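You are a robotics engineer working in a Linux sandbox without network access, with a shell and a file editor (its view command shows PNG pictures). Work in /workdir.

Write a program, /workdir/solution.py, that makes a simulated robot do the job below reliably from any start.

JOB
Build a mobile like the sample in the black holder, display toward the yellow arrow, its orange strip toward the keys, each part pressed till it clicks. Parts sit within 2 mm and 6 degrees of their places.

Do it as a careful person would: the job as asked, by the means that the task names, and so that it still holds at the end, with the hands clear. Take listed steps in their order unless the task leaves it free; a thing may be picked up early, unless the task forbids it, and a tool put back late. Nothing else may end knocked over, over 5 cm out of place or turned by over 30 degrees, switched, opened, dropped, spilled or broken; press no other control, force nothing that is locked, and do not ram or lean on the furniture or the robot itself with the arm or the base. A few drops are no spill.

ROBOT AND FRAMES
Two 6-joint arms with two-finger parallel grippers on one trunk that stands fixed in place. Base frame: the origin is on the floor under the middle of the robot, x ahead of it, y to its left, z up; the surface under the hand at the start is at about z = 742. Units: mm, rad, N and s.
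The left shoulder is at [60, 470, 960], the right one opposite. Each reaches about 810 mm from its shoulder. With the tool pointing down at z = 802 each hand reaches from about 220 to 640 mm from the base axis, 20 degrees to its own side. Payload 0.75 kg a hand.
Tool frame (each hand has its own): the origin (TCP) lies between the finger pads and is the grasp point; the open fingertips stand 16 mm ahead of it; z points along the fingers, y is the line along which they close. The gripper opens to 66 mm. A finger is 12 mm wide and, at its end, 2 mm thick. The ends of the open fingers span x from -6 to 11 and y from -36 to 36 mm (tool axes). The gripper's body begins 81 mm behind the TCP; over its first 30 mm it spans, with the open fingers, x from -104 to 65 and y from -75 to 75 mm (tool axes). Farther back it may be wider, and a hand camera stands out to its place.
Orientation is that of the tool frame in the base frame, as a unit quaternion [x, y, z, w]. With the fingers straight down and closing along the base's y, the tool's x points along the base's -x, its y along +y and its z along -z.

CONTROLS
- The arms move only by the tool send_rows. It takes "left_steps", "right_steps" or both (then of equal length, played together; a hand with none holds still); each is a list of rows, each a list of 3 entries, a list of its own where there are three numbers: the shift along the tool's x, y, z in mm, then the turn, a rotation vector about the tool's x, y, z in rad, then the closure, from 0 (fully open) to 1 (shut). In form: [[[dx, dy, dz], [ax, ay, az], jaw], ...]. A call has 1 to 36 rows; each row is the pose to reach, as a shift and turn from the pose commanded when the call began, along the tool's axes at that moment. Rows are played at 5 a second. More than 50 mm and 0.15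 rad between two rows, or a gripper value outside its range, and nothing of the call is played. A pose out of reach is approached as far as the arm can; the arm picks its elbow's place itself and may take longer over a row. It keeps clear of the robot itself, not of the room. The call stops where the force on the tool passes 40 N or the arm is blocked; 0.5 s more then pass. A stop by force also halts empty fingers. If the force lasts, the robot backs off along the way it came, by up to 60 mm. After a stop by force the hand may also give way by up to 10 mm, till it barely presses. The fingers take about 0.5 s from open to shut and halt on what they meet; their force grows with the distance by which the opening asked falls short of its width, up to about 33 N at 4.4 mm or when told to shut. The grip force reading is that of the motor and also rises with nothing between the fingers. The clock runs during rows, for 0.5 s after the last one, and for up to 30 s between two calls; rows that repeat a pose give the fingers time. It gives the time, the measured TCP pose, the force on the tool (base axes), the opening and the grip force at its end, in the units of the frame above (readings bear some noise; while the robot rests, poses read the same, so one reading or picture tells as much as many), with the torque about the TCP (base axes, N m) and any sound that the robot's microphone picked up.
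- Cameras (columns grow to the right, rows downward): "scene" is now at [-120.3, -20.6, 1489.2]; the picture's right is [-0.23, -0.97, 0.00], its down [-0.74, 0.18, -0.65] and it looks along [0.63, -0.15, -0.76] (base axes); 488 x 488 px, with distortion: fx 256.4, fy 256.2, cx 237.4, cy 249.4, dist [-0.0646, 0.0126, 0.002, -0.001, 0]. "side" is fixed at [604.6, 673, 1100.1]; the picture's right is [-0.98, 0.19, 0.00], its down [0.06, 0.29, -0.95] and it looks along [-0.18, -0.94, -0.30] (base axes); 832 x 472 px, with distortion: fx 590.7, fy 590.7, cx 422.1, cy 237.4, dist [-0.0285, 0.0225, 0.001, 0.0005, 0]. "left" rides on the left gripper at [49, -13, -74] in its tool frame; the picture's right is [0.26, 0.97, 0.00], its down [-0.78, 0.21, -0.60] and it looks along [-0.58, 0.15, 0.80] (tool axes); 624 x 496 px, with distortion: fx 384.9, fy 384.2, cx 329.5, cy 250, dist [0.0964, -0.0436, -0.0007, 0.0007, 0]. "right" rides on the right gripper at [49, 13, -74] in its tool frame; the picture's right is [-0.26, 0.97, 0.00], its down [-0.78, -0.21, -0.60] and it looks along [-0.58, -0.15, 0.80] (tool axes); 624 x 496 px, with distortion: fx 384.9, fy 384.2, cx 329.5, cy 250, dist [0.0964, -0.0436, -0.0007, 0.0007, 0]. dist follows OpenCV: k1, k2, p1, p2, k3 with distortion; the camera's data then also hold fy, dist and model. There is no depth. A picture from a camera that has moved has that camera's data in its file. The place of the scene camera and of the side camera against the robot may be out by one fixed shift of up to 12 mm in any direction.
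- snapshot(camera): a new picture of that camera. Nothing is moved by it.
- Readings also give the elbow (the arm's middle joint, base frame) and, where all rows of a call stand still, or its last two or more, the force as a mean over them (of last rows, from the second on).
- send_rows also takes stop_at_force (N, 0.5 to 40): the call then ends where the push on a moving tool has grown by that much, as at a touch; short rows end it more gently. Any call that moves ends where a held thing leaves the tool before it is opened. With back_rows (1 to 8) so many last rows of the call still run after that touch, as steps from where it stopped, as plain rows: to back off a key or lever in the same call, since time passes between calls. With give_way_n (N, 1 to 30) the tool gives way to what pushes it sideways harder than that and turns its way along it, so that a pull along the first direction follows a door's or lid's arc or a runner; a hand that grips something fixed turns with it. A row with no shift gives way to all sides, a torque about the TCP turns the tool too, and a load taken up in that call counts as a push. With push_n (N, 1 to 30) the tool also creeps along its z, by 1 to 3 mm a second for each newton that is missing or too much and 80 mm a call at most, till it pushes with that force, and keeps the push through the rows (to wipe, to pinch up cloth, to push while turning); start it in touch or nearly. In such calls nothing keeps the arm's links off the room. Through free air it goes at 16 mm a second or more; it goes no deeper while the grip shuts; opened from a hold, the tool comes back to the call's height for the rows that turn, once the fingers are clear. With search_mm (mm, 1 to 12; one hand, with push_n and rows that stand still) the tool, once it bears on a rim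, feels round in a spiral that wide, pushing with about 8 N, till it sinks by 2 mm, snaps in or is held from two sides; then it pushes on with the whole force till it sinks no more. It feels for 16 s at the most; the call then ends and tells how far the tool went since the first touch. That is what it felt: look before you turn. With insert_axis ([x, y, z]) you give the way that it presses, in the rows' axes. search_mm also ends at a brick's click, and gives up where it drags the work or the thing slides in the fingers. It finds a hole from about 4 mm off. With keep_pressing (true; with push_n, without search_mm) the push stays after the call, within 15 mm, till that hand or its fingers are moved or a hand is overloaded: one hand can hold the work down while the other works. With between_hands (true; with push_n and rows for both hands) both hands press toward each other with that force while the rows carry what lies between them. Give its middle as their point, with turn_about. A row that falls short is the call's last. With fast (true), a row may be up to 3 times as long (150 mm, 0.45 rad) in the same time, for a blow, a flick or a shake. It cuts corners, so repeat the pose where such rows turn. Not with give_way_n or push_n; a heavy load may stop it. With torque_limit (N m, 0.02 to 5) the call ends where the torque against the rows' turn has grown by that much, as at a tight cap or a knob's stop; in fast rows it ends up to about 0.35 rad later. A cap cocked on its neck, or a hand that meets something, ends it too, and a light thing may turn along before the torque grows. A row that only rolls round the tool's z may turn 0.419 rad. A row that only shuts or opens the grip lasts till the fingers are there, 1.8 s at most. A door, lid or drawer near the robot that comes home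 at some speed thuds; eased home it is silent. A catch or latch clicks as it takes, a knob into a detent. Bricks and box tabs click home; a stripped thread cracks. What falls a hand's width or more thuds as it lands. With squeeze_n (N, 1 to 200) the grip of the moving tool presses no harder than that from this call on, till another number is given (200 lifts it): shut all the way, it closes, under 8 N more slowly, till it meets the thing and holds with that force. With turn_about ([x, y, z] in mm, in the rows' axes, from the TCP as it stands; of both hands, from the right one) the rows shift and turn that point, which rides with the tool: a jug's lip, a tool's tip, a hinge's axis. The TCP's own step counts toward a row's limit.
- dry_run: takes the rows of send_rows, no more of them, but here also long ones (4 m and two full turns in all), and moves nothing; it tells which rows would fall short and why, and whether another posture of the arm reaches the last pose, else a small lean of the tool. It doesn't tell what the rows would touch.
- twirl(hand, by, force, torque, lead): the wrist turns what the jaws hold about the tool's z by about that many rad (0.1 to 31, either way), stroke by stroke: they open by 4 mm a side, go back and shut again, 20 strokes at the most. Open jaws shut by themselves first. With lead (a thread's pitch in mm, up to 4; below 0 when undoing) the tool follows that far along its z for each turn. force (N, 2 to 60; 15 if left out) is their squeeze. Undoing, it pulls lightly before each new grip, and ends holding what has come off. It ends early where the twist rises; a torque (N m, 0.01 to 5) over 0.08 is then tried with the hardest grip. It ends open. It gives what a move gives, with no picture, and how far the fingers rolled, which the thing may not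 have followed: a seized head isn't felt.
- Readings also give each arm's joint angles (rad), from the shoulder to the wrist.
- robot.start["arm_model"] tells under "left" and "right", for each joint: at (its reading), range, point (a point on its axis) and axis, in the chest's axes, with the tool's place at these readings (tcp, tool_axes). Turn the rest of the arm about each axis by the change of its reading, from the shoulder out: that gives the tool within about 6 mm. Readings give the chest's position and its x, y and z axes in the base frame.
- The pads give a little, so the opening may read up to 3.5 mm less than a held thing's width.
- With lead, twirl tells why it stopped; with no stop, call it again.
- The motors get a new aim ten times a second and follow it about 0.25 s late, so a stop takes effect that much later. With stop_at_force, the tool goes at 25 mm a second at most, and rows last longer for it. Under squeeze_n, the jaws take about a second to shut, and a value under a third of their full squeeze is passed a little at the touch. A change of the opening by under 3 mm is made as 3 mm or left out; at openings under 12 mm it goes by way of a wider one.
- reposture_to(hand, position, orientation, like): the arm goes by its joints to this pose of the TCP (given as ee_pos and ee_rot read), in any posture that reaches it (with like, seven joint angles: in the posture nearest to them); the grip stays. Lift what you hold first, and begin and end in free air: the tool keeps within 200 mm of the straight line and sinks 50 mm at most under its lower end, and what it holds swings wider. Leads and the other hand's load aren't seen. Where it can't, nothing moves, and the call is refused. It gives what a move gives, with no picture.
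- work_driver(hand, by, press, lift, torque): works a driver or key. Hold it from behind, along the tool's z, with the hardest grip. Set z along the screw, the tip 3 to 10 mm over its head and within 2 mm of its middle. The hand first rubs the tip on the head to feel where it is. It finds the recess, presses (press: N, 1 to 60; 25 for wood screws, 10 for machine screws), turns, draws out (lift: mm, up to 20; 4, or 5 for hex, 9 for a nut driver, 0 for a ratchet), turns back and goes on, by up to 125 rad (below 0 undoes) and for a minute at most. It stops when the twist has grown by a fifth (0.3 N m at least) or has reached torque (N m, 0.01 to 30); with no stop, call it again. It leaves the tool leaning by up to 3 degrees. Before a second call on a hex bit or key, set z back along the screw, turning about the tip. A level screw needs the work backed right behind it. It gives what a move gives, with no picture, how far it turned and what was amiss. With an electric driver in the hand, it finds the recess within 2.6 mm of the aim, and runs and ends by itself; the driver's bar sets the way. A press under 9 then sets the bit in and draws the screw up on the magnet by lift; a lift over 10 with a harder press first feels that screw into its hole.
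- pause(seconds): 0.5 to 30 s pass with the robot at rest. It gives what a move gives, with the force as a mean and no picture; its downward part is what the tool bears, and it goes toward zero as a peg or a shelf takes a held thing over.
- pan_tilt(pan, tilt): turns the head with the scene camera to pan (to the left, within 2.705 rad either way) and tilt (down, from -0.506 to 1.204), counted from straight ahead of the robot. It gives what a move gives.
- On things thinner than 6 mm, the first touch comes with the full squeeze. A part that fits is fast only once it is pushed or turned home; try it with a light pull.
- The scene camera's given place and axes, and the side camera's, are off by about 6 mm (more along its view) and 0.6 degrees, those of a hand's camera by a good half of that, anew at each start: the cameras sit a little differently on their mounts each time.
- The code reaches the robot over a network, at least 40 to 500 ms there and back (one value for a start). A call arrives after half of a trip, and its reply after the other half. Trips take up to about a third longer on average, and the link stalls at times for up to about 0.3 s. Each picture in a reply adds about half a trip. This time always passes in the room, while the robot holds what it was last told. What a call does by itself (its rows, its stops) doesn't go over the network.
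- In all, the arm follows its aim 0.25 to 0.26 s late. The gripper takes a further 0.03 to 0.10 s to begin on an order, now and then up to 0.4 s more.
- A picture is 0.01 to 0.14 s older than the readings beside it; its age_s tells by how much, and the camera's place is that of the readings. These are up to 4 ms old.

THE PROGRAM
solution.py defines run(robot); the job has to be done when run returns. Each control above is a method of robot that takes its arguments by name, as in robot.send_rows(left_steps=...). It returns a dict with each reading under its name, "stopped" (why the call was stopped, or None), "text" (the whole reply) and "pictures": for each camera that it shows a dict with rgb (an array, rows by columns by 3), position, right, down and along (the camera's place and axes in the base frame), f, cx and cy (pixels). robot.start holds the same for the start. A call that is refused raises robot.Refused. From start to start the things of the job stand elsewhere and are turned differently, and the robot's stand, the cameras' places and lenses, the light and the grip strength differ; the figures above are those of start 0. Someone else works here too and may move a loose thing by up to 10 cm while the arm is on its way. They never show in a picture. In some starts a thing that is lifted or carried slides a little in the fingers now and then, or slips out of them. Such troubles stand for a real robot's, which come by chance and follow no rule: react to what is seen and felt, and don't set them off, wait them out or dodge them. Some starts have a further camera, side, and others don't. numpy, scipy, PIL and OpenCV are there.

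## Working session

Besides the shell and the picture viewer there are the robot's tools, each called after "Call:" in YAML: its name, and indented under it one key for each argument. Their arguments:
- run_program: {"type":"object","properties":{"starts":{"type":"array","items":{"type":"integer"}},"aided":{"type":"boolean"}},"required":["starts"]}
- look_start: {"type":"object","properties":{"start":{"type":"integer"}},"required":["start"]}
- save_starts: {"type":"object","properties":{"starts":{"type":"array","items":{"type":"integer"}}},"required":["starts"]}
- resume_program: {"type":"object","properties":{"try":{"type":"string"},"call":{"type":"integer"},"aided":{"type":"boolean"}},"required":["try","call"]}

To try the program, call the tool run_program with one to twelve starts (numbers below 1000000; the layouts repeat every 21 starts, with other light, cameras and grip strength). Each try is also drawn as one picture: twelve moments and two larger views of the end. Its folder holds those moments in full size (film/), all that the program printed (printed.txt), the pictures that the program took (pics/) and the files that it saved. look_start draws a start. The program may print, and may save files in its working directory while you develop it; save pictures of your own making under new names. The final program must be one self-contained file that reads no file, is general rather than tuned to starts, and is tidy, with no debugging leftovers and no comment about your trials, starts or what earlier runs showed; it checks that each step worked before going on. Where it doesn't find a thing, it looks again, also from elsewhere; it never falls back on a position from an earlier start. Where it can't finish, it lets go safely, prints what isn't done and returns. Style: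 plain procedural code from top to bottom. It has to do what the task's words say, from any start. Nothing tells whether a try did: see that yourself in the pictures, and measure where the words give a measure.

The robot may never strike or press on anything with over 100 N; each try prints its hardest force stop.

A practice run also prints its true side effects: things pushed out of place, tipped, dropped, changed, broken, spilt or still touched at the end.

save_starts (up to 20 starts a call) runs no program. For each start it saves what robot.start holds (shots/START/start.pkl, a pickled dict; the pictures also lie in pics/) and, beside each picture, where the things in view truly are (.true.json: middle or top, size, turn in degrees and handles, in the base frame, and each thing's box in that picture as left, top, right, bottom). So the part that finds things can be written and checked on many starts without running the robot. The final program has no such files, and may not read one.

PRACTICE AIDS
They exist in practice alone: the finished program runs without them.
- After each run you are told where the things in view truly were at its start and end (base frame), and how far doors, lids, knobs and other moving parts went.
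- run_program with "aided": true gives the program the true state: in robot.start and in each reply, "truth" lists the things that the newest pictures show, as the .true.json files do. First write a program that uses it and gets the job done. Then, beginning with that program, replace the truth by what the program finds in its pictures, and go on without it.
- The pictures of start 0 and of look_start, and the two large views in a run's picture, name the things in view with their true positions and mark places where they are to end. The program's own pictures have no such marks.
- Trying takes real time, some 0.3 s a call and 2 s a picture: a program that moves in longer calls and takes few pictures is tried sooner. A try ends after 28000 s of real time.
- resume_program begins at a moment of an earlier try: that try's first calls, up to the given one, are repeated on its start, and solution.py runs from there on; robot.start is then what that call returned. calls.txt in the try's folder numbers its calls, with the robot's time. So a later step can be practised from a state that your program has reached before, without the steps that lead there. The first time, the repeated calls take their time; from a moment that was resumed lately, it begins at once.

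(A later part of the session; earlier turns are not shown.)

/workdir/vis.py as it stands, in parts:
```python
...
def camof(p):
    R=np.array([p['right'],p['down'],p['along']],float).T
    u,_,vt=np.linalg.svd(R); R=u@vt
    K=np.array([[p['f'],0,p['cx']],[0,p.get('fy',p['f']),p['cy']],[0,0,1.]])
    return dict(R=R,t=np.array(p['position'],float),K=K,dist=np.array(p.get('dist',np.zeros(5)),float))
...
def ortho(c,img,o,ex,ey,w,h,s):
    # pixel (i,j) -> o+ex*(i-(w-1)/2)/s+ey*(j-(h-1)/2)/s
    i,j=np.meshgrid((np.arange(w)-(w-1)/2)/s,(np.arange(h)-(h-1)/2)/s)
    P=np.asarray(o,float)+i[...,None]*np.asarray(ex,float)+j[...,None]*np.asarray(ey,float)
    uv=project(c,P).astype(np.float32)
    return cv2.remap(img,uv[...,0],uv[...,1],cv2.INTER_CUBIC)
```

View /workdir/tmp/a.png

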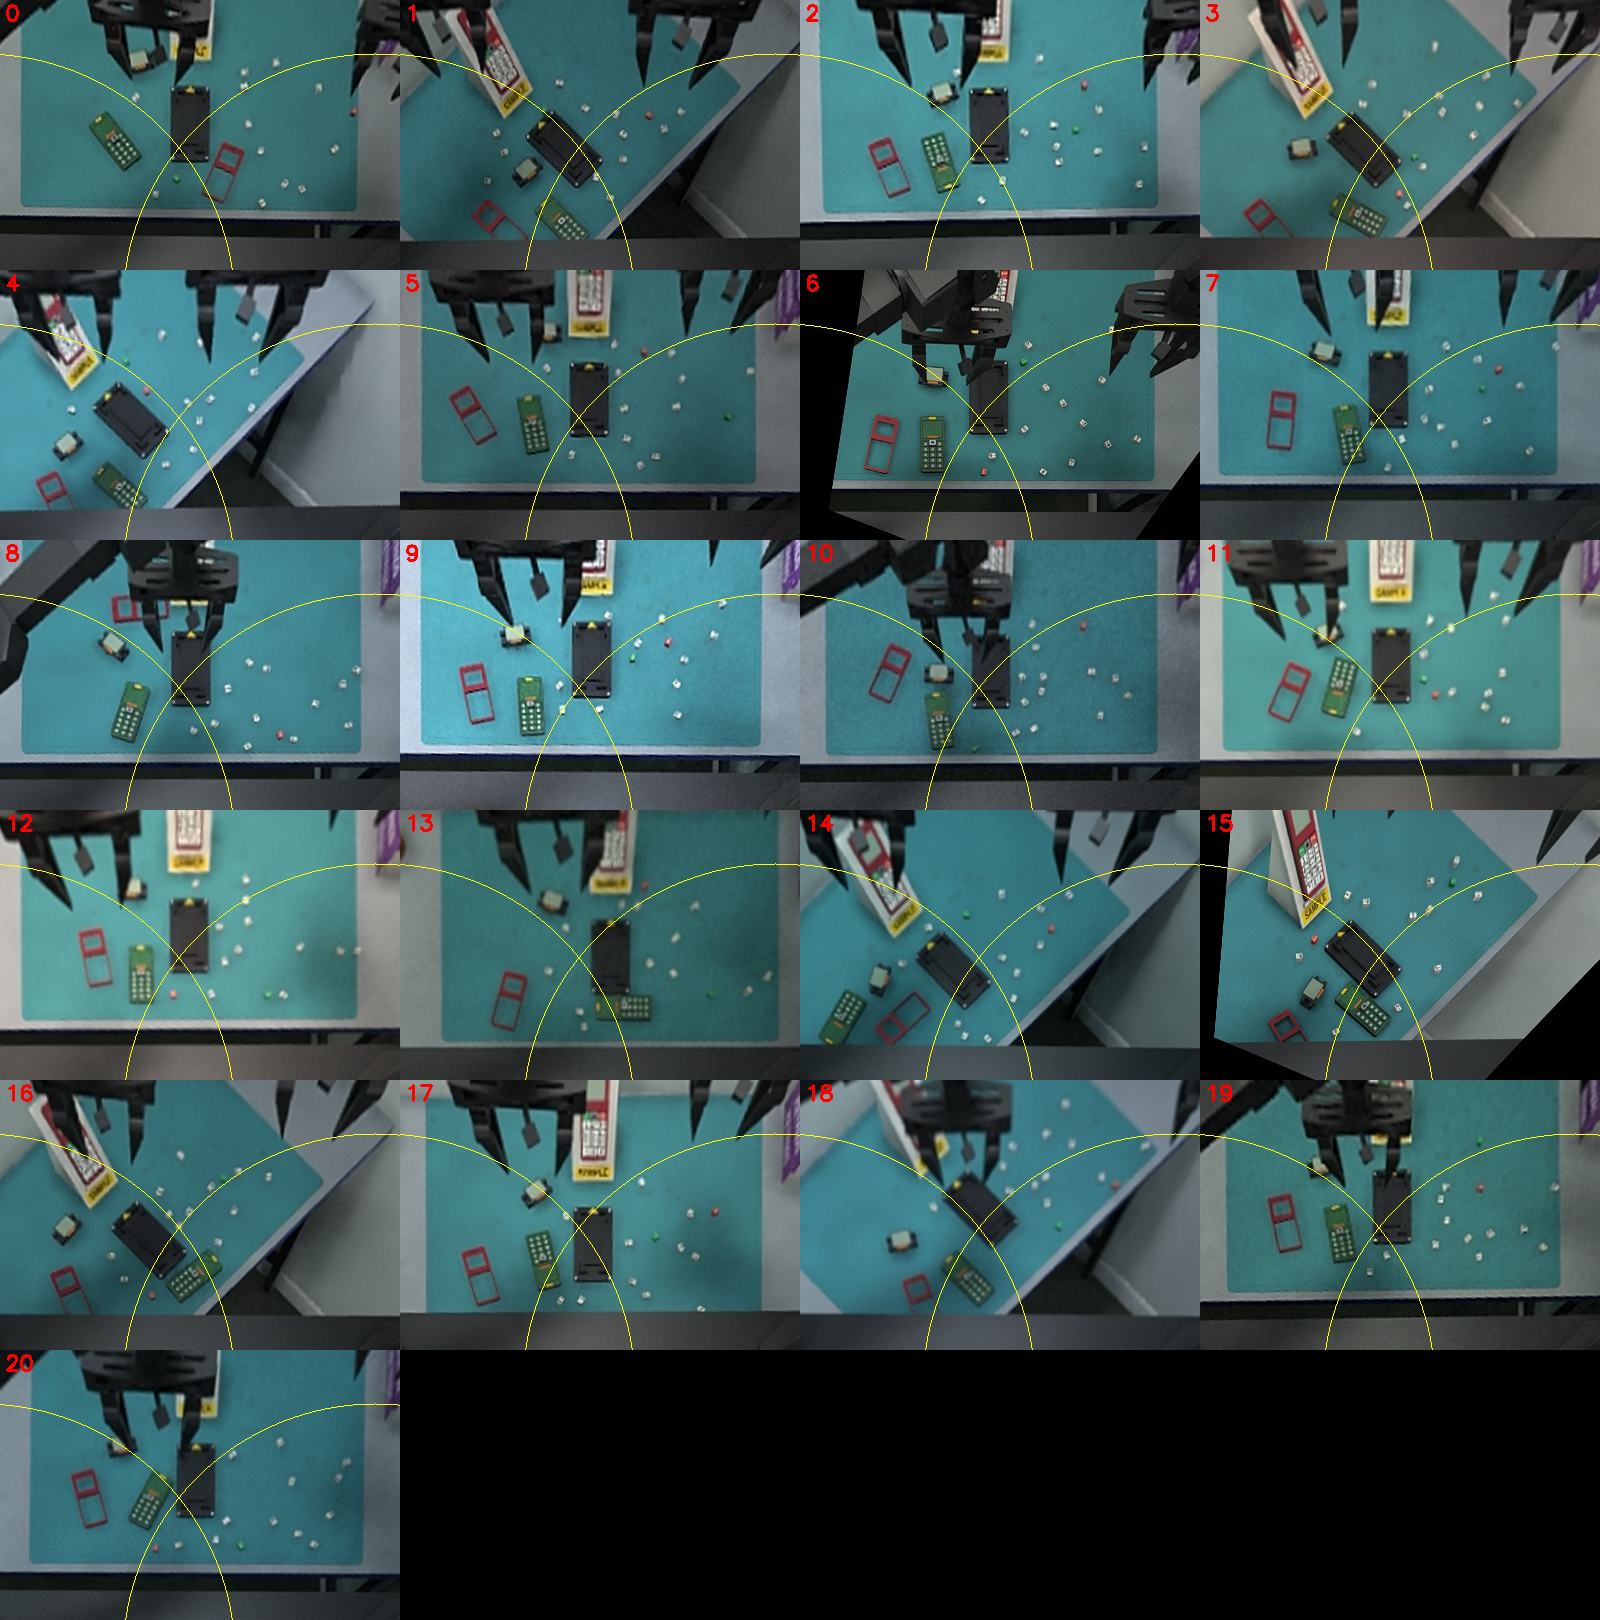

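```bash
cd /workdir; cat > kin.py <<'EOF'
import numpy as np
from scipy.spatial.transform import Rotation as Rot
L1,L2,L3=305.94,300.0,199.8
SH={'left':np.array([60.,470,960]),'right':np.array([60.,-470,960])}
def rx(a): c,s=np.cos(a),np.sin(a); return np.array([[1,0,0],[0,c,-s],[0,s,c]])
def ry(a): c,s=np.cos(a),np.sin(a); return np.array([[c,0,s],[0,1,0],[-s,0,c]])
def rz(a): c,s=np.cos(a),np.sin(a); return np.array([[c,-s,0],[s,c,0],[0,0,1]])
TOOL=np.array([[0,0,1.],[0,1,0],[-1,0,0]])   # tool axes in the last link (x along the fingers)
# q = waist, upper-arm pitch (down +), bend, forearm roll, wrist pitch, roll
def fk(h,q,full=False):
    R1=rz(q[0]); R2=R1@ry(q[1]); e=SH[h]+L1*R2[:,0]
    R3=R2@ry(q[2]); w=e+L2*R3[:,0]
    R4=R3@rx(q[3]); R5=R4@ry(q[4]); R6=R5@rx(q[5])
    p=w+L3*R6[:,0]
    if full: return p,R6@TOOL,[SH[h],SH[h],e,w,w,w],[R1[:,2],R2[:,1],R3[:,1],R3[:,0],R4[:,1],R5[:,0]]
    return p,R6@TOOL
def ik(h,p,R):
    w=p-L3*R[:,2]-SH[h]; d=np.linalg.norm(w)
    c=(d*d-L1*L1-L2*L2)/(2*L1*L2)
    b=np.arccos(np.clip(c,-1,1))
    q0=np.arctan2(w[1],w[0])
    q1=-np.arctan2(w[2],np.hypot(w[0],w[1]))-np.arctan2(L2*np.sin(b),L1+L2*np.cos(b))
    M=(rz(q0)@ry(q1+b)).T@R@TOOL.T
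    q4=np.arccos(np.clip(M[0,0],-1,1)); q3=np.arctan2(M[1,0],-M[2,0]); q5=np.arctan2(M[0,1],M[0,2])
    return np.array([q0,q1,b,q3,q4,q5]),d
def lean_pose(az,lean):
    """tool x points horizontally toward az when lean=0; lean>0 tips the fingers toward +x (camera on top)"""
    return rz(az)@ry(-lean)@np.diag([1.,-1,-1])
EOF
python3 -c "
from kin import *
import pickle
for i in (0,3,8):
  s=pickle.load(open(f'shots/{i}/start.pkl','rb'))
  for h in ('left','right'):
    m=s['arm_model'][h]; p=np.array(m['tcp'])+[0,0,960]; R=np.array(m['tool_axes']).T
    P=np.array(m['point'])
    q,d=ik(h,p,R)
    print(h,np.round(q,4),np.round(m['at'],4),np.linalg.norm(P[3]-P[2]).round(2),np.linalg.norm(P[5]-P[3]).round(2),((np.array(m['tcp'])-P[5])@R).round(2))
    c=s['pictures'][h]; Rc=np.array([c['right'],c['down'],c['along']]).T
    print('   cam',((c['position']-p)@R).round(2),(R.T@Rc).T.round(4).tolist())
"
```

```text
left [-9.794e-01 -7.185e-01  5.604e-01 -1.000e-03  1.754e+00 -9.731e-01] [9.7930e-01 6.5690e-01 2.0000e-04 7.5520e-01 1.8000e-03 1.7549e+00
 9.7230e-01] 305.82 300.01 [ 5.0000e-02 -5.0000e-02  1.9977e+02]
   cam [ 48.71 -12.71 -73.85] [[0.2578, 0.9662, 0.0002], [-0.7755, 0.207, -0.5965], [-0.5763, 0.1536, 0.8026]]
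right [ 4.5400e-01 -1.4397e+00  1.6984e+00  8.0000e-04  1.3310e+00  4.5090e-01] [ 4.5380e-01 -6.4600e-02  0.0000e+00  1.8942e+00  1.2000e-03  1.3319e+00
  4.4980e-01] 305.84 300.0 [1.1000e-01 1.0000e-02 1.9973e+02]
   cam [ 48.77  12.87 -74.46] [[-0.2542, 0.9673, 0.0006], [-0.776, -0.2036, -0.5969], [-0.5771, -0.1523, 0.8023]]
left [-9.3430e-01 -9.4000e-01  8.4830e-01 -1.0000e-04  1.6859e+00 -9.3100e-01] [9.3430e-01 4.3550e-01 0.0000e+00 1.0432e+00 7.0000e-04 1.6869e+00
 9.3010e-01] 305.87 300.0 [1.0000e-01 3.0000e-02 1.9975e+02]
   cam [ 48.4  -12.86 -73.98] [[0.2575, 0.9662, -0.0011], [-0.7766, 0.2064, -0.5952], [-0.575, 0.1539, 0.8036]]
right [ 5.8690e-01 -1.2217e+00  1.4426e+00 -7.0000e-04  1.3693e+00  5.8330e-01] [ 5.8700e-01  1.5340e-01  0.0000e+00  1.6380e+00 -2.0000e-04  1.3703e+00
  5.8240e-01] 305.89 299.97 [ 3.0000e-02 -5.0000e-02  1.9974e+02]
   cam [ 48.64  13.54 -74.39] [[-0.2546, 0.967, -0.0004], [-0.7773, -0.2047, -0.5949], [-0.5754, -0.1511, 0.8037]]
left [-1.0263e+00 -4.7550e-01  3.0950e-01 -7.0000e-04  1.7633e+00 -1.0198e+00] [1.0263e+00 9.0060e-01 0.0000e+00 5.0320e-01 1.4000e-03 1.7649e+00
 1.0191e+00] 305.85 299.95 [ 5.0000e-02 -5.0000e-02  1.9976e+02]
   cam [ 48.67 -13.07 -73.71] [[0.257, 0.9665, 0.0007], [-0.775, 0.2065, -0.5973], [-0.5774, 0.1529, 0.802]]
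right [ 7.3300e-02 -1.6027e+00  1.6215e+00 -9.0000e-04  1.5707e+00  7.3100e-02] [ 7.3300e-02 -2.2780e-01  0.0000e+00  1.8172e+00 -9.0000e-04  1.5717e+00
  7.2300e-02] 305.85 299.96 [ 0.0000e+00 -4.0000e-02  1.9973e+02]
   cam [ 48.28  12.54 -74.35] [[-0.2552, 0.9668, 0.0005], [-0.7754, -0.2043, -0.5975], [-0.5776, -0.1528, 0.8019]]
```

```bash
cd /workdir; python3 -c "
from vis import *
from kin import *
L=pickle.load(open('runs/005_start0/log.pkl','rb'))
ps=[r['pictures']['left'] for t,r in L if t=='snap']
out=[]
for k in (1,2):
  p=ps[k]; c=camof(p)
  a=np.radians(-51); ex=np.array([np.cos(a),np.sin(a),0]); ey=np.array([np.sin(a),-np.cos(a),0])
  out.append(ortho(c,p['rgb'],[438,146,755],ex,ey,480,960,6))
cv2.imwrite('tmp/a.png',np.clip(np.hstack(out)*1.6,0,255)[...,::-1])
"
```

```text
[ WARN:0@1.851] global loadsave.cpp:1063 imwrite_ Unsupported depth image for selected encoder is fallbacked to CV_8U.
```

View /workdir/tmp/a.png

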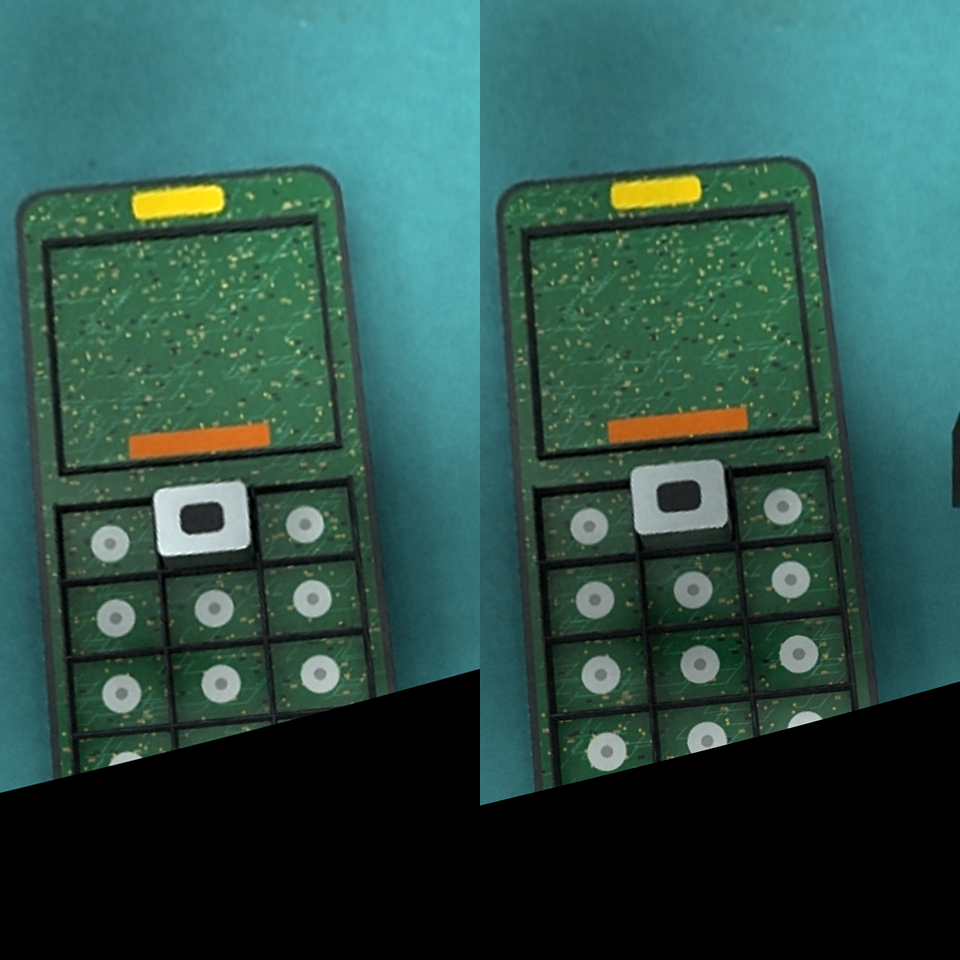

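```bash
cd /workdir; sed -i 's/L1,L2,L3=305.94,300.0,199.8/L1,L2,L3=305.85,300.0,199.75/' kin.py; cat > dev.py <<'EOF'
import numpy as np, pickle, time
from scipy.spatial.transform import Rotation as Rot
from kin import *
LOG=[]
class W:
    cmd={}; jaw={'left':0.,'right':0.}
def pose(r,h):
    return np.array(r[h+'_ee_pos'],float), Rot.from_quat(r[h+'_ee_rot']).as_matrix()
def rec(tag,r):
    if 'left_ee_pos' in r: W.r=r
    else: r['reading']={k:v for k,v in W.r.items() if k not in('pictures','truth')}
    r['cmd']=dict(W.cmd)
    LOG.append((tag,r))
    return r
def rv(R): return Rot.from_matrix(R).as_rotvec()
def send(robot,h,poses,jaw=None,tag='go',quiet=False,**kw):
    if jaw is not None: W.jaw[h]=jaw
    p0,R0=W.cmd[h]
    rows=[[(R0.T@(p-p0)).tolist(),rv(R0.T@R).tolist(),W.jaw[h]] for p,R in poses]
    t=time.time()
    W.cmd[h]=poses[-1]
    r=rec(tag,robot.send_rows(**{h+'_steps':rows},**kw))
    p,R=poses[-1]
    p1,R1=pose(r,h)
    if not quiet: print(tag,'n',len(rows),'err',np.round(p1-p,1),np.round(np.degrees(rv(R1@R.T)),2),'F',r[h+'_ft_force'],'w',r[h+'_width'],r['stopped'],'%.1fs'%(time.time()-t),r['clock'])
    return r
def path(h,a,b,step=40,astep=0.13):
    qa,_=ik(h,*a); qb,_=ik(h,*b)
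    n=1
    while True:
        P=[a]+[fk(h,qa+(qb-qa)*k/n) for k in range(1,n)]+[b]
        if all(np.linalg.norm(u[0]-v[0])<step and np.linalg.norm(rv(u[1].T@v[1]))<astep for u,v in zip(P,P[1:])): return P[1:]
        n+=1
def go(robot,h,p,R,jaw=None,tag='go',hold=0,**kw):
    P=path(h,W.cmd[h],(np.array(p,float),R))
    P=P+[P[-1]]*hold
    for i in range(0,len(P),20):
        r=send(robot,h,P[i:i+20],jaw,tag,**kw)
    return r
def line(robot,h,d,n=1,jaw=None,tag='line',hold=0,**kw):
    p,R=W.cmd[h]
    P=[(p+np.array(d,float)*k/n,R) for k in range(1,n+1)]
    return send(robot,h,P+[P[-1]]*hold,jaw,tag,**kw)
def anchor(robot,h):
    p,R=pose(W.r,h)
    W.cmd[h]=(p,R)
    r=rec('anchor',robot.reposture_to(hand=h,position=p.tolist(),orientation=Rot.from_matrix(R).as_quat().tolist()))
    print('anchor',pose(r,h)[0]-p,r['clock'])
def snap(robot,cam,tag='snap'):
    return rec(tag,robot.snapshot(camera=cam))
def save(name='log.pkl'):
    pickle.dump(LOG,open(name,'wb'))
def truth(r,name):
    return [t for t in r['truth'] if name in t['name']][0]
CAMP={'left':np.array([48.6,-12.9,-74.]),'right':np.array([48.6,12.9,-74.])}
CAMD={'left':np.array([-0.576,0.154,0.803]),'right':np.array([-0.576,-0.154,0.803])}
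def ok(h,p,R,reach=598):
    q,d=ik(h,p,R)
    return d<reach and abs(q[5])<2.9 and abs(q[3])<1.6 and 0.3<q[4]<2.1
EOF
cat > solution.py <<'EOF'
import sys
sys.path.insert(0,'/workdir')
from dev import *
def run(robot):
    t0=time.time()
    rec('start',robot.start)
    rng=np.random.default_rng(1)
    B=np.array(truth(robot.start,'body')['centre'])
    h='left' if B[1]>0 else 'right'
    o='right' if h=='left' else 'left'
    anchor(robot,h); anchor(robot,o)
    go(robot,o,[300,-450 if o=='right' else 450,1000],lean_pose(np.pi,0))
    V=[]
    while len(V)<36:
        R=lean_pose(rng.uniform(-np.pi,np.pi),np.radians(rng.uniform(-5,32)))@rx(np.radians(rng.uniform(-10,10)))
        d=CAMD[h]+np.array([0.2,0,0.15]); d/=np.linalg.norm(d)
        p=B+rng.normal(0,5,3)-R@(CAMP[h]+d*rng.uniform(150,240))
        if ok(h,p,R) and p[2]>815 and p[0]>270: V.append((p,R))
    V.sort(key=lambda v:ik(h,*v)[0][5])
    V=V[::2]+V[1::2][::-1]
    for p,R in V:
        go(robot,h,p,R); snap(robot,h,'view')
    print('real',time.time()-t0)
    for p,R in V:
        if 570<ik(h,p,R)[1]: break
    go(robot,h,p,R); snap(robot,h,'step')
    for ax in range(3):
        for sg,n in ((1,6),(-1,12),(1,6)):
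            for k in range(n):
                d=np.zeros(3); d[ax]=sg*0.7
                line(robot,h,d,tag='step%d%+d'%(ax,sg))
                if k%3==2: snap(robot,h,'step')
    print('real',time.time()-t0)
    save()
EOF
```

```text
(no output)
```

Call:
run_program:
  starts: [0,13]
  aided: true

```text
start 0: the program ran to its end; ended at 180 s after 174 calls; force stops 0; side effects: none; picture: runs/006_start0/film.png
truly, at the start (base frame, mm): keypad phone body middle [438.0, 146.0, 749.0], turned -51.0 degrees; small display middle [618.0, 91.0, 755.0], turned -74.0 degrees; call keycap middle [353.0, 1.0, 745.0], turned 52.0 degrees; end keycap middle [517.0, -417.0, 745.0], turned 163.0 degrees; one keycap middle [426.0, -372.0, 745.0], turned -48.0 degrees; two keycap middle [627.0, -231.0, 745.0], turned -168.0 degrees; three keycap middle [344.0, -256.0, 745.0], turned 147.0 degrees; four keycap middle [569.0, -333.0, 745.0], turned 0.0 degrees; five keycap middle [332.0, -296.0, 745.0], turned -147.0 degrees; six keycap middle [602.0, -158.0, 745.0], turned 93.0 degrees; seven keycap middle [482.0, -167.0, 745.0], turned -166.0 degrees; eight keycap middle [314.0, 50.0, 745.0], turned -2.0 degrees; nine keycap middle [420.0, -198.0, 745.0], turned 152.0 degrees; star keycap middle [570.0, -156.0, 745.0], turned 108.0 degrees; zero keycap middle [539.0, 98.0, 745.0], turned 138.0 degrees; hash keycap middle [297.0, -202.0, 745.0], turned -150.0 degrees
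truly, at the end (base frame, mm): keypad phone body middle [438.0, 146.0, 749.0], turned -51.0 degrees; small display middle [618.0, 91.0, 755.0], turned -74.0 degrees; call keycap middle [353.0, 1.0, 745.0], turned 52.0 degrees; end keycap middle [517.0, -417.0, 745.0], turned 163.0 degrees; one keycap middle [426.0, -372.0, 745.0], turned -48.0 degrees; two keycap middle [627.0, -231.0, 745.0], turned -168.0 degrees; three keycap middle [344.0, -256.0, 745.0], turned 147.0 degrees; four keycap middle [569.0, -333.0, 745.0], turned 0.0 degrees; five keycap middle [332.0, -296.0, 745.0], turned -147.0 degrees; six keycap middle [602.0, -158.0, 745.0], turned 93.0 degrees; seven keycap middle [482.0, -167.0, 745.0], turned -166.0 degrees; eight keycap middle [314.0, 50.0, 745.0], turned -2.0 degrees; nine keycap middle [420.0, -198.0, 745.0], turned 152.0 degrees; star keycap middle [570.0, -156.0, 745.0], turned 108.0 degrees; zero keycap middle [539.0, 98.0, 745.0], turned 138.0 degrees; hash keycap middle [297.0, -202.0, 745.0], turned -150.0 degrees
 -3.6   3.3 -16.2] [1.32 1.44 0.1 ] F [3.3, -4.4, -0.8] w 65.9 None 0.7s 149.7
step1+1 n 1 err [ -3.6   2.6 -16.1] [1.32 1.44 0.1 ] F [3.6, -3.4, -0.7] w 65.9 None 1.0s 150.9
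step2+1 n 1 err [ -4.6   3.4 -18.9] [1.47 1.5  0.09] F [8.6, -7.1, -1.5] w 65.9 None 0.8s 152.6
step2+1 n 1 err [ -4.9   3.9 -20.3] [1.44 1.64 0.22] F [8.0, -6.9, -1.8] w 65.9 None 0.8s 153.6
step2+1 n 1 err [ -5.7   4.4 -21.1] [1.63 1.8  0.21] F [5.3, -4.9, -2.7] w 65.9 None 0.8s 154.8
step2+1 n 1 err [ -5.7   4.5 -21.3] [1.63 1.8  0.21] F [4.3, -4.9, -2.3] w 65.9 None 1.0s 156.3
step2+1 n 1 err [ -5.5   4.5 -21.9] [1.63 1.8  0.21] F [3.2, -2.8, -1.9] w 65.9 None 0.9s 157.3
step2+1 n 1 err [ -5.7   4.7 -21.4] [1.63 1.8  0.21] F [10.3, -8.7, -1.7] w 65.9 None 0.6s 158.3
step2-1 n 1 err [ -5.7   4.7 -20.5] [1.63 1.8  0.21] F [1.8, -1.3, -2.0] w 65.9 None 0.7s 159.8
step2-1 n 1 err [ -5.6   4.7 -19.6] [1.63 1.8  0.21] F [1.1, -1.3, -1.2] w 65.9 None 0.9s 160.8
step2-1 n 1 err [ -5.5   4.8 -18.8] [1.59 1.69 0.2 ] F [0.0, -0.7, -1.5] w 65.9 None 0.7s 161.9
step2-1 n 1 err [ -5.3   4.7 -17.8] [1.59 1.69 0.2 ] F [-1.8, 0.3, -2.0] w 65.9 None 0.6s 163.4
step2-1 n 1 err [ -5.2   4.7 -17. ] [1.59 1.69 0.2 ] F [-0.5, 0.7, -1.2] w 65.9 None 1.1s 164.4
step2-1 n 1 err [ -4.5   3.9 -16.9] [1.32 1.44 0.1 ] F [6.8, -5.8, -1.2] w 65.9 None 0.7s 165.4
step2-1 n 1 err [ -4.5   3.9 -16.2] [1.32 1.44 0.1 ] F [3.4, -3.8, -0.4] w 65.9 None 0.8s 166.9
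step2-1 n 1 err [ -4.3   3.7 -15.6] [1.27 1.32 0.14] F [4.6, -3.9, -0.8] w 65.9 None 0.7s 167.9
step2-1 n 1 err [ -4.3   3.7 -14.9] [1.27 1.32 0.14] F [0.1, -0.3, -0.6] w 65.9 None 0.7s 168.9
step2-1 n 1 err [ -4.2   3.5 -14.2] [1.12 1.26 0.15] F [-0.2, 0.7, 0.3] w 65.9 None 0.7s 170.5
step2-1 n 1 err [ -4.1   3.5 -13.5] [1.12 1.26 0.15] F [-0.4, 0.4, 0.3] w 65.9 None 0.7s 171.5
step2-1 n 1 err [ -4.1   3.4 -12.8] [1.12 1.26 0.15] F [-2.7, 2.5, 0.5] w 65.9 None 0.6s 172.5
step2+1 n 1 err [ -4.    3.4 -13.4] [1.12 1.26 0.15] F [-4.3, 3.3, 0.0] w 65.9 None 1.0s 174.1
step2+1 n 1 err [ -4.    3.4 -14. ] [1.12 1.26 0.15] F [1.5, -1.2, -0.9] w 65.9 None 0.8s 175.1
step2+1 n 1 err [ -4.    3.4 -14.7] [1.12 1.26 0.15] F [0.7, -0.3, -0.3] w 65.9 None 0.7s 176.1
step2+1 n 1 err [ -4.6   4.1 -14.7] [1.32 1.44 0.1 ] F [-5.0, 5.5, -0.6] w 65.9 None 0.8s 177.6
step2+1 n 1 err [ -4.6   4.2 -15. ] [1.37 1.54 0.11] F [-4.7, 5.1, -1.1] w 65.9 None 0.8s 178.7
step2+1 n 1 err [ -4.6   3.9 -15.5] [1.37 1.54 0.11] F [-3.4, 3.1, -0.2] w 65.9 None 0.8s 179.7
real 208.32837533950806

start 13: the program ran to its end; ended at 168 s after 174 calls; force stops 0; side effects: none; picture: runs/006_start13/film.png
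truly, at the start (base frame, mm): keypad phone body middle [311.0, -111.0, 749.0], turned -1.0 degrees; small display middle [554.0, 55.0, 755.0], turned -111.0 degrees; call keycap middle [344.0, -317.0, 745.0], turned -60.0 degrees; end keycap middle [595.0, -161.0, 745.0], turned -53.0 degrees; one keycap middle [385.0, -451.0, 745.0], turned -25.0 degrees; two keycap middle [553.0, -107.0, 745.0], turned -174.0 degrees; three keycap middle [548.0, -279.0, 745.0], turned -74.0 degrees; four keycap middle [547.0, -144.0, 745.0], turned -30.0 degrees; five keycap middle [300.0, -7.0, 745.0], turned -100.0 degrees; six keycap middle [349.0, -403.0, 745.0], turned -56.0 degrees; seven keycap middle [390.0, -227.0, 745.0], turned -151.0 degrees; eight keycap middle [496.0, 25.0, 745.0], turned -1.0 degrees; nine keycap middle [396.0, 66.0, 745.0], turned -116.0 degrees; star keycap middle [474.0, -234.0, 745.0], turned 127.0 degrees; zero keycap middle [415.0, -173.0, 745.0], turned -147.0 degrees; hash keycap middle [265.0, -17.0, 745.0], turned -179.0 degrees
truly, at the end (base frame, mm): keypad phone body middle [311.0, -111.0, 749.0], turned -1.0 degrees; small display middle [554.0, 55.0, 755.0], turned -111.0 degrees; call keycap middle [344.0, -317.0, 745.0], turned -60.0 degrees; end keycap middle [595.0, -161.0, 745.0], turned -53.0 degrees; one keycap middle [385.0, -451.0, 745.0], turned -25.0 degrees; two keycap middle [553.0, -107.0, 745.0], turned -174.0 degrees; three keycap middle [548.0, -279.0, 745.0], turned -74.0 degrees; four keycap middle [547.0, -144.0, 745.0], turned -30.0 degrees; five keycap middle [300.0, -7.0, 745.0], turned -100.0 degrees; six keycap middle [349.0, -403.0, 745.0], turned -56.0 degrees; seven keycap middle [390.0, -227.0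, 745.0], turned -151.0 degrees; eight keycap middle [496.0, 25.0, 745.0], turned -1.0 degrees; nine keycap middle [396.0, 66.0, 745.0], turned -116.0 degrees; star keycap middle [474.0, -234.0, 745.0], turned 127.0 degrees; zero keycap middle [415.0, -173.0, 745.0], turned -147.0 degrees; hash keycap middle [265.0, -17.0, 745.0], turned -179.0 degrees
, -5.4, -0.8] w 66.0 None 0.8s 140.2
step1+1 n 1 err [ -3.   -5.5 -12.7] [-1.63  0.72  0.13] F [-4.3, -6.2, -1.0] w 66.0 None 0.7s 141.2
step2+1 n 1 err [ -2.9  -5.2 -12.7] [-1.48  0.7   0.12] F [-2.5, -5.8, -0.9] w 66.0 None 1.0s 142.6
step2+1 n 1 err [ -2.8  -5.1 -13.2] [-1.48  0.7   0.12] F [-4.1, -5.5, -0.3] w 66.0 None 0.9s 143.6
step2+1 n 1 err [ -2.7  -4.8 -12.9] [-1.48  0.7   0.12] F [-3.4, -6.5, -0.3] w 66.0 None 0.7s 144.6
step2+1 n 1 err [ -2.4  -4.3 -12.2] [-1.42  0.61  0.13] F [-5.0, -6.7, -0.2] w 66.0 None 0.9s 146.0
step2+1 n 1 err [ -2.4  -4.3 -12.7] [-1.42  0.61  0.13] F [-3.6, -6.4, -0.6] w 66.0 None 0.7s 146.9
step2+1 n 1 err [ -1.7  -3.6 -11.8] [-1.35  0.52  0.14] F [-4.5, -6.3, -0.1] w 66.0 None 0.9s 147.9
step2-1 n 1 err [ -1.6  -3.5 -11. ] [-1.35  0.52  0.14] F [-3.7, -6.4, -0.5] w 66.0 None 0.9s 149.3
step2-1 n 1 err [ -1.6  -3.4 -10.3] [-1.25  0.56  0.04] F [-5.3, -5.8, -0.1] w 66.0 None 0.8s 150.3
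step2-1 n 1 err [-1.5 -3.3 -9.5] [-1.25  0.56  0.04] F [-4.3, -7.9, 0.2] w 66.0 None 0.8s 151.2
step2-1 n 1 err [-1.4 -3.2 -8.8] [-1.25  0.56  0.04] F [-4.5, -6.3, 0.1] w 66.0 None 0.9s 152.6
step2-1 n 1 err [-1.3 -3.1 -8.1] [-1.25  0.56  0.04] F [-3.6, -6.6, -0.4] w 66.0 None 0.8s 153.5
step2-1 n 1 err [-1.3 -3.1 -7.4] [-1.18  0.47  0.05] F [-3.6, -6.7, -0.3] w 66.0 None 0.7s 154.5
step2-1 n 1 err [-0.7 -2.1 -7.3] [-0.87  0.28  0.14] F [-1.6, -2.6, -0.1] w 66.0 None 0.8s 155.9
step2-1 n 1 err [-0.7 -2.2 -6.9] [-0.78  0.34  0.11] F [-3.0, -3.9, 0.6] w 66.0 None 0.6s 156.8
step2-1 n 1 err [-0.4 -1.7 -7.1] [-0.71  0.22  0.06] F [1.6, 2.3, 1.7] w 66.0 None 0.6s 157.8
step2-1 n 1 err [-0.4 -1.8 -6.7] [-0.71  0.22  0.06] F [-1.1, 0.6, 1.7] w 66.0 None 0.9s 159.2
step2-1 n 1 err [-0.4 -1.7 -6.2] [-0.71  0.22  0.06] F [-0.2, 1.2, 0.6] w 66.0 None 0.8s 160.2
step2-1 n 1 err [-0.5 -1.8 -5.5] [-0.71  0.22  0.06] F [1.1, 0.9, 0.9] w 66.0 None 0.8s 161.1
step2+1 n 1 err [-0.6 -1.9 -6.5] [-0.71  0.22  0.06] F [1.2, -0.1, 1.1] w 66.0 None 0.8s 162.5
step2+1 n 1 err [-0.6 -1.9 -7.3] [-0.71  0.22  0.06] F [-0.3, 0.4, 0.6] w 66.0 None 0.7s 163.4
step2+1 n 1 err [-0.7 -2.  -8.1] [-0.79  0.16  0.09] F [0.3, 0.7, 0.9] w 66.0 None 0.9s 164.4
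step2+1 n 1 err [ -1.3  -3.2 -10.3] [-1.09  0.39  0.15] F [2.6, 4.1, -0.2] w 66.0 None 0.6s 165.8
step2+1 n 1 err [ -1.5  -3.5 -11. ] [-1.1   0.53  0.02] F [-1.5, -2.2, -0.9] w 66.0 None 0.6s 166.8
step2+1 n 1 err [ -1.5  -3.5 -11.7] [-1.1   0.53  0.02] F [-1.6, -2.4, -1.0] w 66.0 None 0.7s 167.7
real 197.93915700912476
```

```bash
cd /workdir; ls runs; grep real runs/*/printed.txt
```

```text
003_start11
004_start0
005_start0
006_start0
006_start13
runs/006_start0/printed.txt:real 111.34198570251465
runs/006_start0/printed.txt:real 208.32837533950806
runs/006_start13/printed.txt:real 106.48083281517029
runs/006_start13/printed.txt:real 197.93915700912476
```

```bash
cd /workdir; head -30 runs/006_start0/printed.txt; python3 -c "import matplotlib" ; cat > plot.py <<'EOF'
import numpy as np, cv2
COL=[(200,0,0),(0,0,220),(0,150,0),(0,140,220),(160,0,160),(90,90,90)]
def panel(series,title='',w=520,h=260,dots=False):
    im=np.full((h,w,3),255,np.uint8)
    X=np.concatenate([np.asarray(s[0],float) for s in series]); Y=np.concatenate([np.asarray(s[1],float) for s in series])
    x0,x1,y0,y1=X.min(),X.max()+1e-9,Y.min(),Y.max()+1e-9
    f=lambda x,y:(int(55+(x-x0)/(x1-x0)*(w-65)),int(h-20-(y-y0)/(y1-y0)*(h-40)))
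    for y in np.linspace(y0,y1,5):
        cv2.line(im,f(x0,y),f(x1,y),(225,225,225)); cv2.putText(im,'%.4g'%y,(0,f(x0,y)[1]+4),0,0.38,(0,0,0))
    for x in np.linspace(x0,x1,5): cv2.putText(im,'%.4g'%x,(f(x,y0)[0]-22,h-4),0,0.38,(0,0,0))
    for k,(x,y) in enumerate(series):
        P=[f(a,b) for a,b in zip(x,y)]
        for p in P: cv2.circle(im,p,2,COL[k%6],-1)
        if not dots: cv2.polylines(im,[np.array(P)],False,COL[k%6])
    cv2.putText(im,title,(60,13),0,0.45,(0,0,0))
    return im
def grid(ims,n,name='tmp/a.png'):
    ims=list(ims)
    while len(ims)%n: ims.append(ims[0]*0)
    cv2.imwrite(name,np.vstack([np.hstack(ims[i:i+n]) for i in range(0,len(ims),n)]))
EOF
python3 -c "
from dev import *; from plot import *
L=pickle.load(open('runs/006_start0/log.pkl','rb')); h='left'
def qm(r,h):
    a=np.array(r[h+'_joint angles']); s=-1 if h=='left' else 1
    return np.array([s*a[0],a[1]-1.3753,a[3]-0.1953,s*a[4],a[5],s*a[6]])
S=[(ik(h,*r['cmd'][h])[0],qm(r,h)) for t,r in L if t.startswith('step') and 'left_ee_pos' in r]
C=np.array([s[0] for s in S]); M=np.array([s[1] for s in S]); n=np.arange(len(C))
grid([panel([(n,C[:,j]*1000),(n,M[:,j]*1000)],'joint %d cmd blue, meas red'%j) for j in range(6)],3)
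"
```

```text
anchor [-0.8  0.6 -7.1] 1.0
anchor [ 0.   0.1 -1.5] 2.0
go n 4 err [ 0.7  0.9 -2.8] [-0.46  0.8   0.11] F [3.9, 1.7, 1.3] w 65.9 None 1.5s 3.6
go n 15 err [-3.3 -0.7 -4.9] [ 0.66  0.74 -0.53] F [1.5, -1.6, 2.2] w 65.9 None 3.1s 7.5
go n 4 err [ -4.4   3.8 -15. ] [ 1.4   1.37 -0.18] F [4.4, -3.9, -2.2] w 65.9 None 1.8s 9.6
go n 5 err [ -4.5   0.7 -15.6] [1.13 1.54 0.16] F [3.8, -3.3, -1.2] w 65.9 None 1.6s 11.8
go n 4 err [ -6.5   3.7 -11. ] [0.86 1.1  0.08] F [-5.3, 2.4, -0.2] w 65.9 None 1.4s 13.9
go n 4 err [ -3.4   2.5 -16.5] [1.2  1.71 0.55] F [4.3, -3.8, -0.8] w 65.9 None 1.3s 16.0
go n 3 err [-6.3  4.  -9.3] [1.23 1.17 0.33] F [-7.0, 2.0, 0.4] w 65.9 None 1.7s 18.0
go n 6 err [-3.   3.8 -9.1] [0.62 1.17 0.61] F [-6.5, 4.9, 0.7] w 65.9 None 1.8s 20.6
go n 4 err [ -4.1   2.6 -18.1] [1.17 1.76 0.73] F [5.0, -6.1, -1.6] w 65.9 None 1.2s 22.7
go n 4 err [-4.8  3.5 -8.2] [0.81 0.86 0.22] F [-6.6, 5.3, 1.1] w 65.9 None 1.8s 24.9
go n 6 err [-3.9  3.6 -9.4] [0.94 0.93 0.65] F [-8.1, 8.6, 1.1] w 65.9 None 1.9s 27.5
go n 4 err [ -3.9   4.  -17.8] [1.53 1.55 0.57] F [5.4, -6.3, -2.0] w 65.9 None 1.6s 29.6
go n 3 err [ -1.8   3.  -15.8] [1.17 1.34 1.  ] F [3.4, -4.2, -1.3] w 65.9 None 1.4s 31.6
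go n 3 err [-3.1  3.6 -8.1] [0.67 0.94 0.76] F [-4.2, 5.7, 0.1] w 65.9 None 1.6s 33.4
go n 3 err [ -3.8   0.9 -15.6] [1.96 1.18 0.43] F [3.4, -4.5, -2.5] w 65.9 None 1.3s 35.2
go n 9 err [ -3.5  -0.1 -11.7] [0.86 1.18 0.34] F [2.4, -3.1, -2.3] w 65.9 None 2.4s 38.3
go n 3 err [-3.4  6.3 -8.1] [0.42 0.9  0.86] F [-1.9, 3.5, 0.2] w 65.9 None 1.5s 40.2
go n 2 err [-4.8  5.5 -8.6] [1.06 0.4  0.27] F [-2.8, 3.9, 0.2] w 65.9 None 1.1s 41.9
go n 4 err [-5.9  4.2 -9.7] [0.99 0.76 0.28] F [-5.9, 3.4, 0.1] w 65.9 None 1.6s 44.0
go n 4 err [-4.7  4.1 -8.9] [0.69 0.97 0.8 ] F [-4.8, 3.2, 0.9] w 65.9 None 1.5s 46.1
go n 5 err [-5.8  3.8 -9.2] [ 1.06  0.91 -0.61] F [-4.1, 3.5, 1.1] w 65.9 None 1.6s 48.4
go n 6 err [ -1.1   3.8 -14.2] [1.43 1.2  0.33] F [3.0, -3.9, -2.1] w 65.9 None 2.1s 51.0
go n 9 err [-6.3  2.1 -8.5] [ 1.02  0.9  -0.69] F [-5.2, 4.3, 0.9] w 65.9 None 2.3s 54.0
go n 5 err [ -4.8   1.5 -15.5] [ 1.37  1.67 -0.71] F [4.3, -3.8, -0.9] w 65.9 None 1.9s 56.3
go n 2 err [ -3.4   2.9 -14.2] [ 1.04  1.79 -0.16] F [5.0, -2.9, -2.3] w 65.9 None 1.3s 57.9
go n 5 err [-1.9  4.7 -9.6] [ 0.81  0.86 -0.31] F [-6.0, 6.0, 0.2] w 65.9 None 1.6s 60.2
go n 6 err [ -3.1   1.6 -14.6] [ 1.52  1.52 -0.59] F [5.6, -3.8, -1.9] w 65.9 None 1.9s 62.8
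go n 4 err [-3.   5.7 -8.8] [ 0.61  1.16 -0.02] F [-6.3, 5.4, 1.9] w 65.9 None 1.4s 64.8Traceback (most recent call last):
  File "<string>", line 1, in <module>
    import matplotlib
ModuleNotFoundError: No module named 'matplotlib'
```

View /workdir/tmp/a.png

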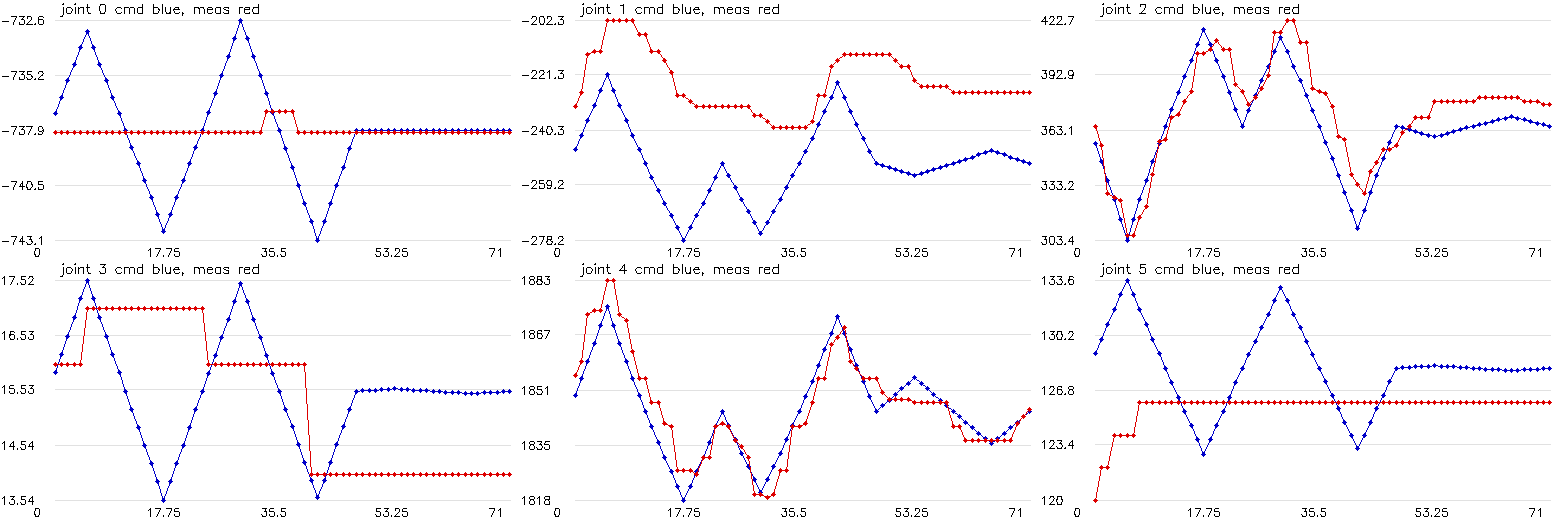

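```bash
cd /workdir; python3 -c "
from vis import *
from kin import *
out=[]
for run,B,yaw in (('006_start0',[438,146,751],-51),('006_start13',[311,-111,751],-1)):
  L=pickle.load(open(f'runs/{run}/log.pkl','rb'))
  ps=[list(r['pictures'].values())[0] for t,r in L if t=='view']
  for p in ps[::4]:
    c=camof(p)
    a=np.radians(yaw); ex=np.array([np.cos(a),np.sin(a),0]); ey=np.array([np.sin(a),-np.cos(a),0])
    out.append(ortho(c,p['rgb'],B,ex,ey,170,300,1.6))
cv2.imwrite('tmp/a.png',np.clip(np.vstack([np.hstack(out[:9]),np.hstack(out[9:])])*1.4,0,255).astype(np.uint8)[...,::-1])
"
```

```text
(no output)
```

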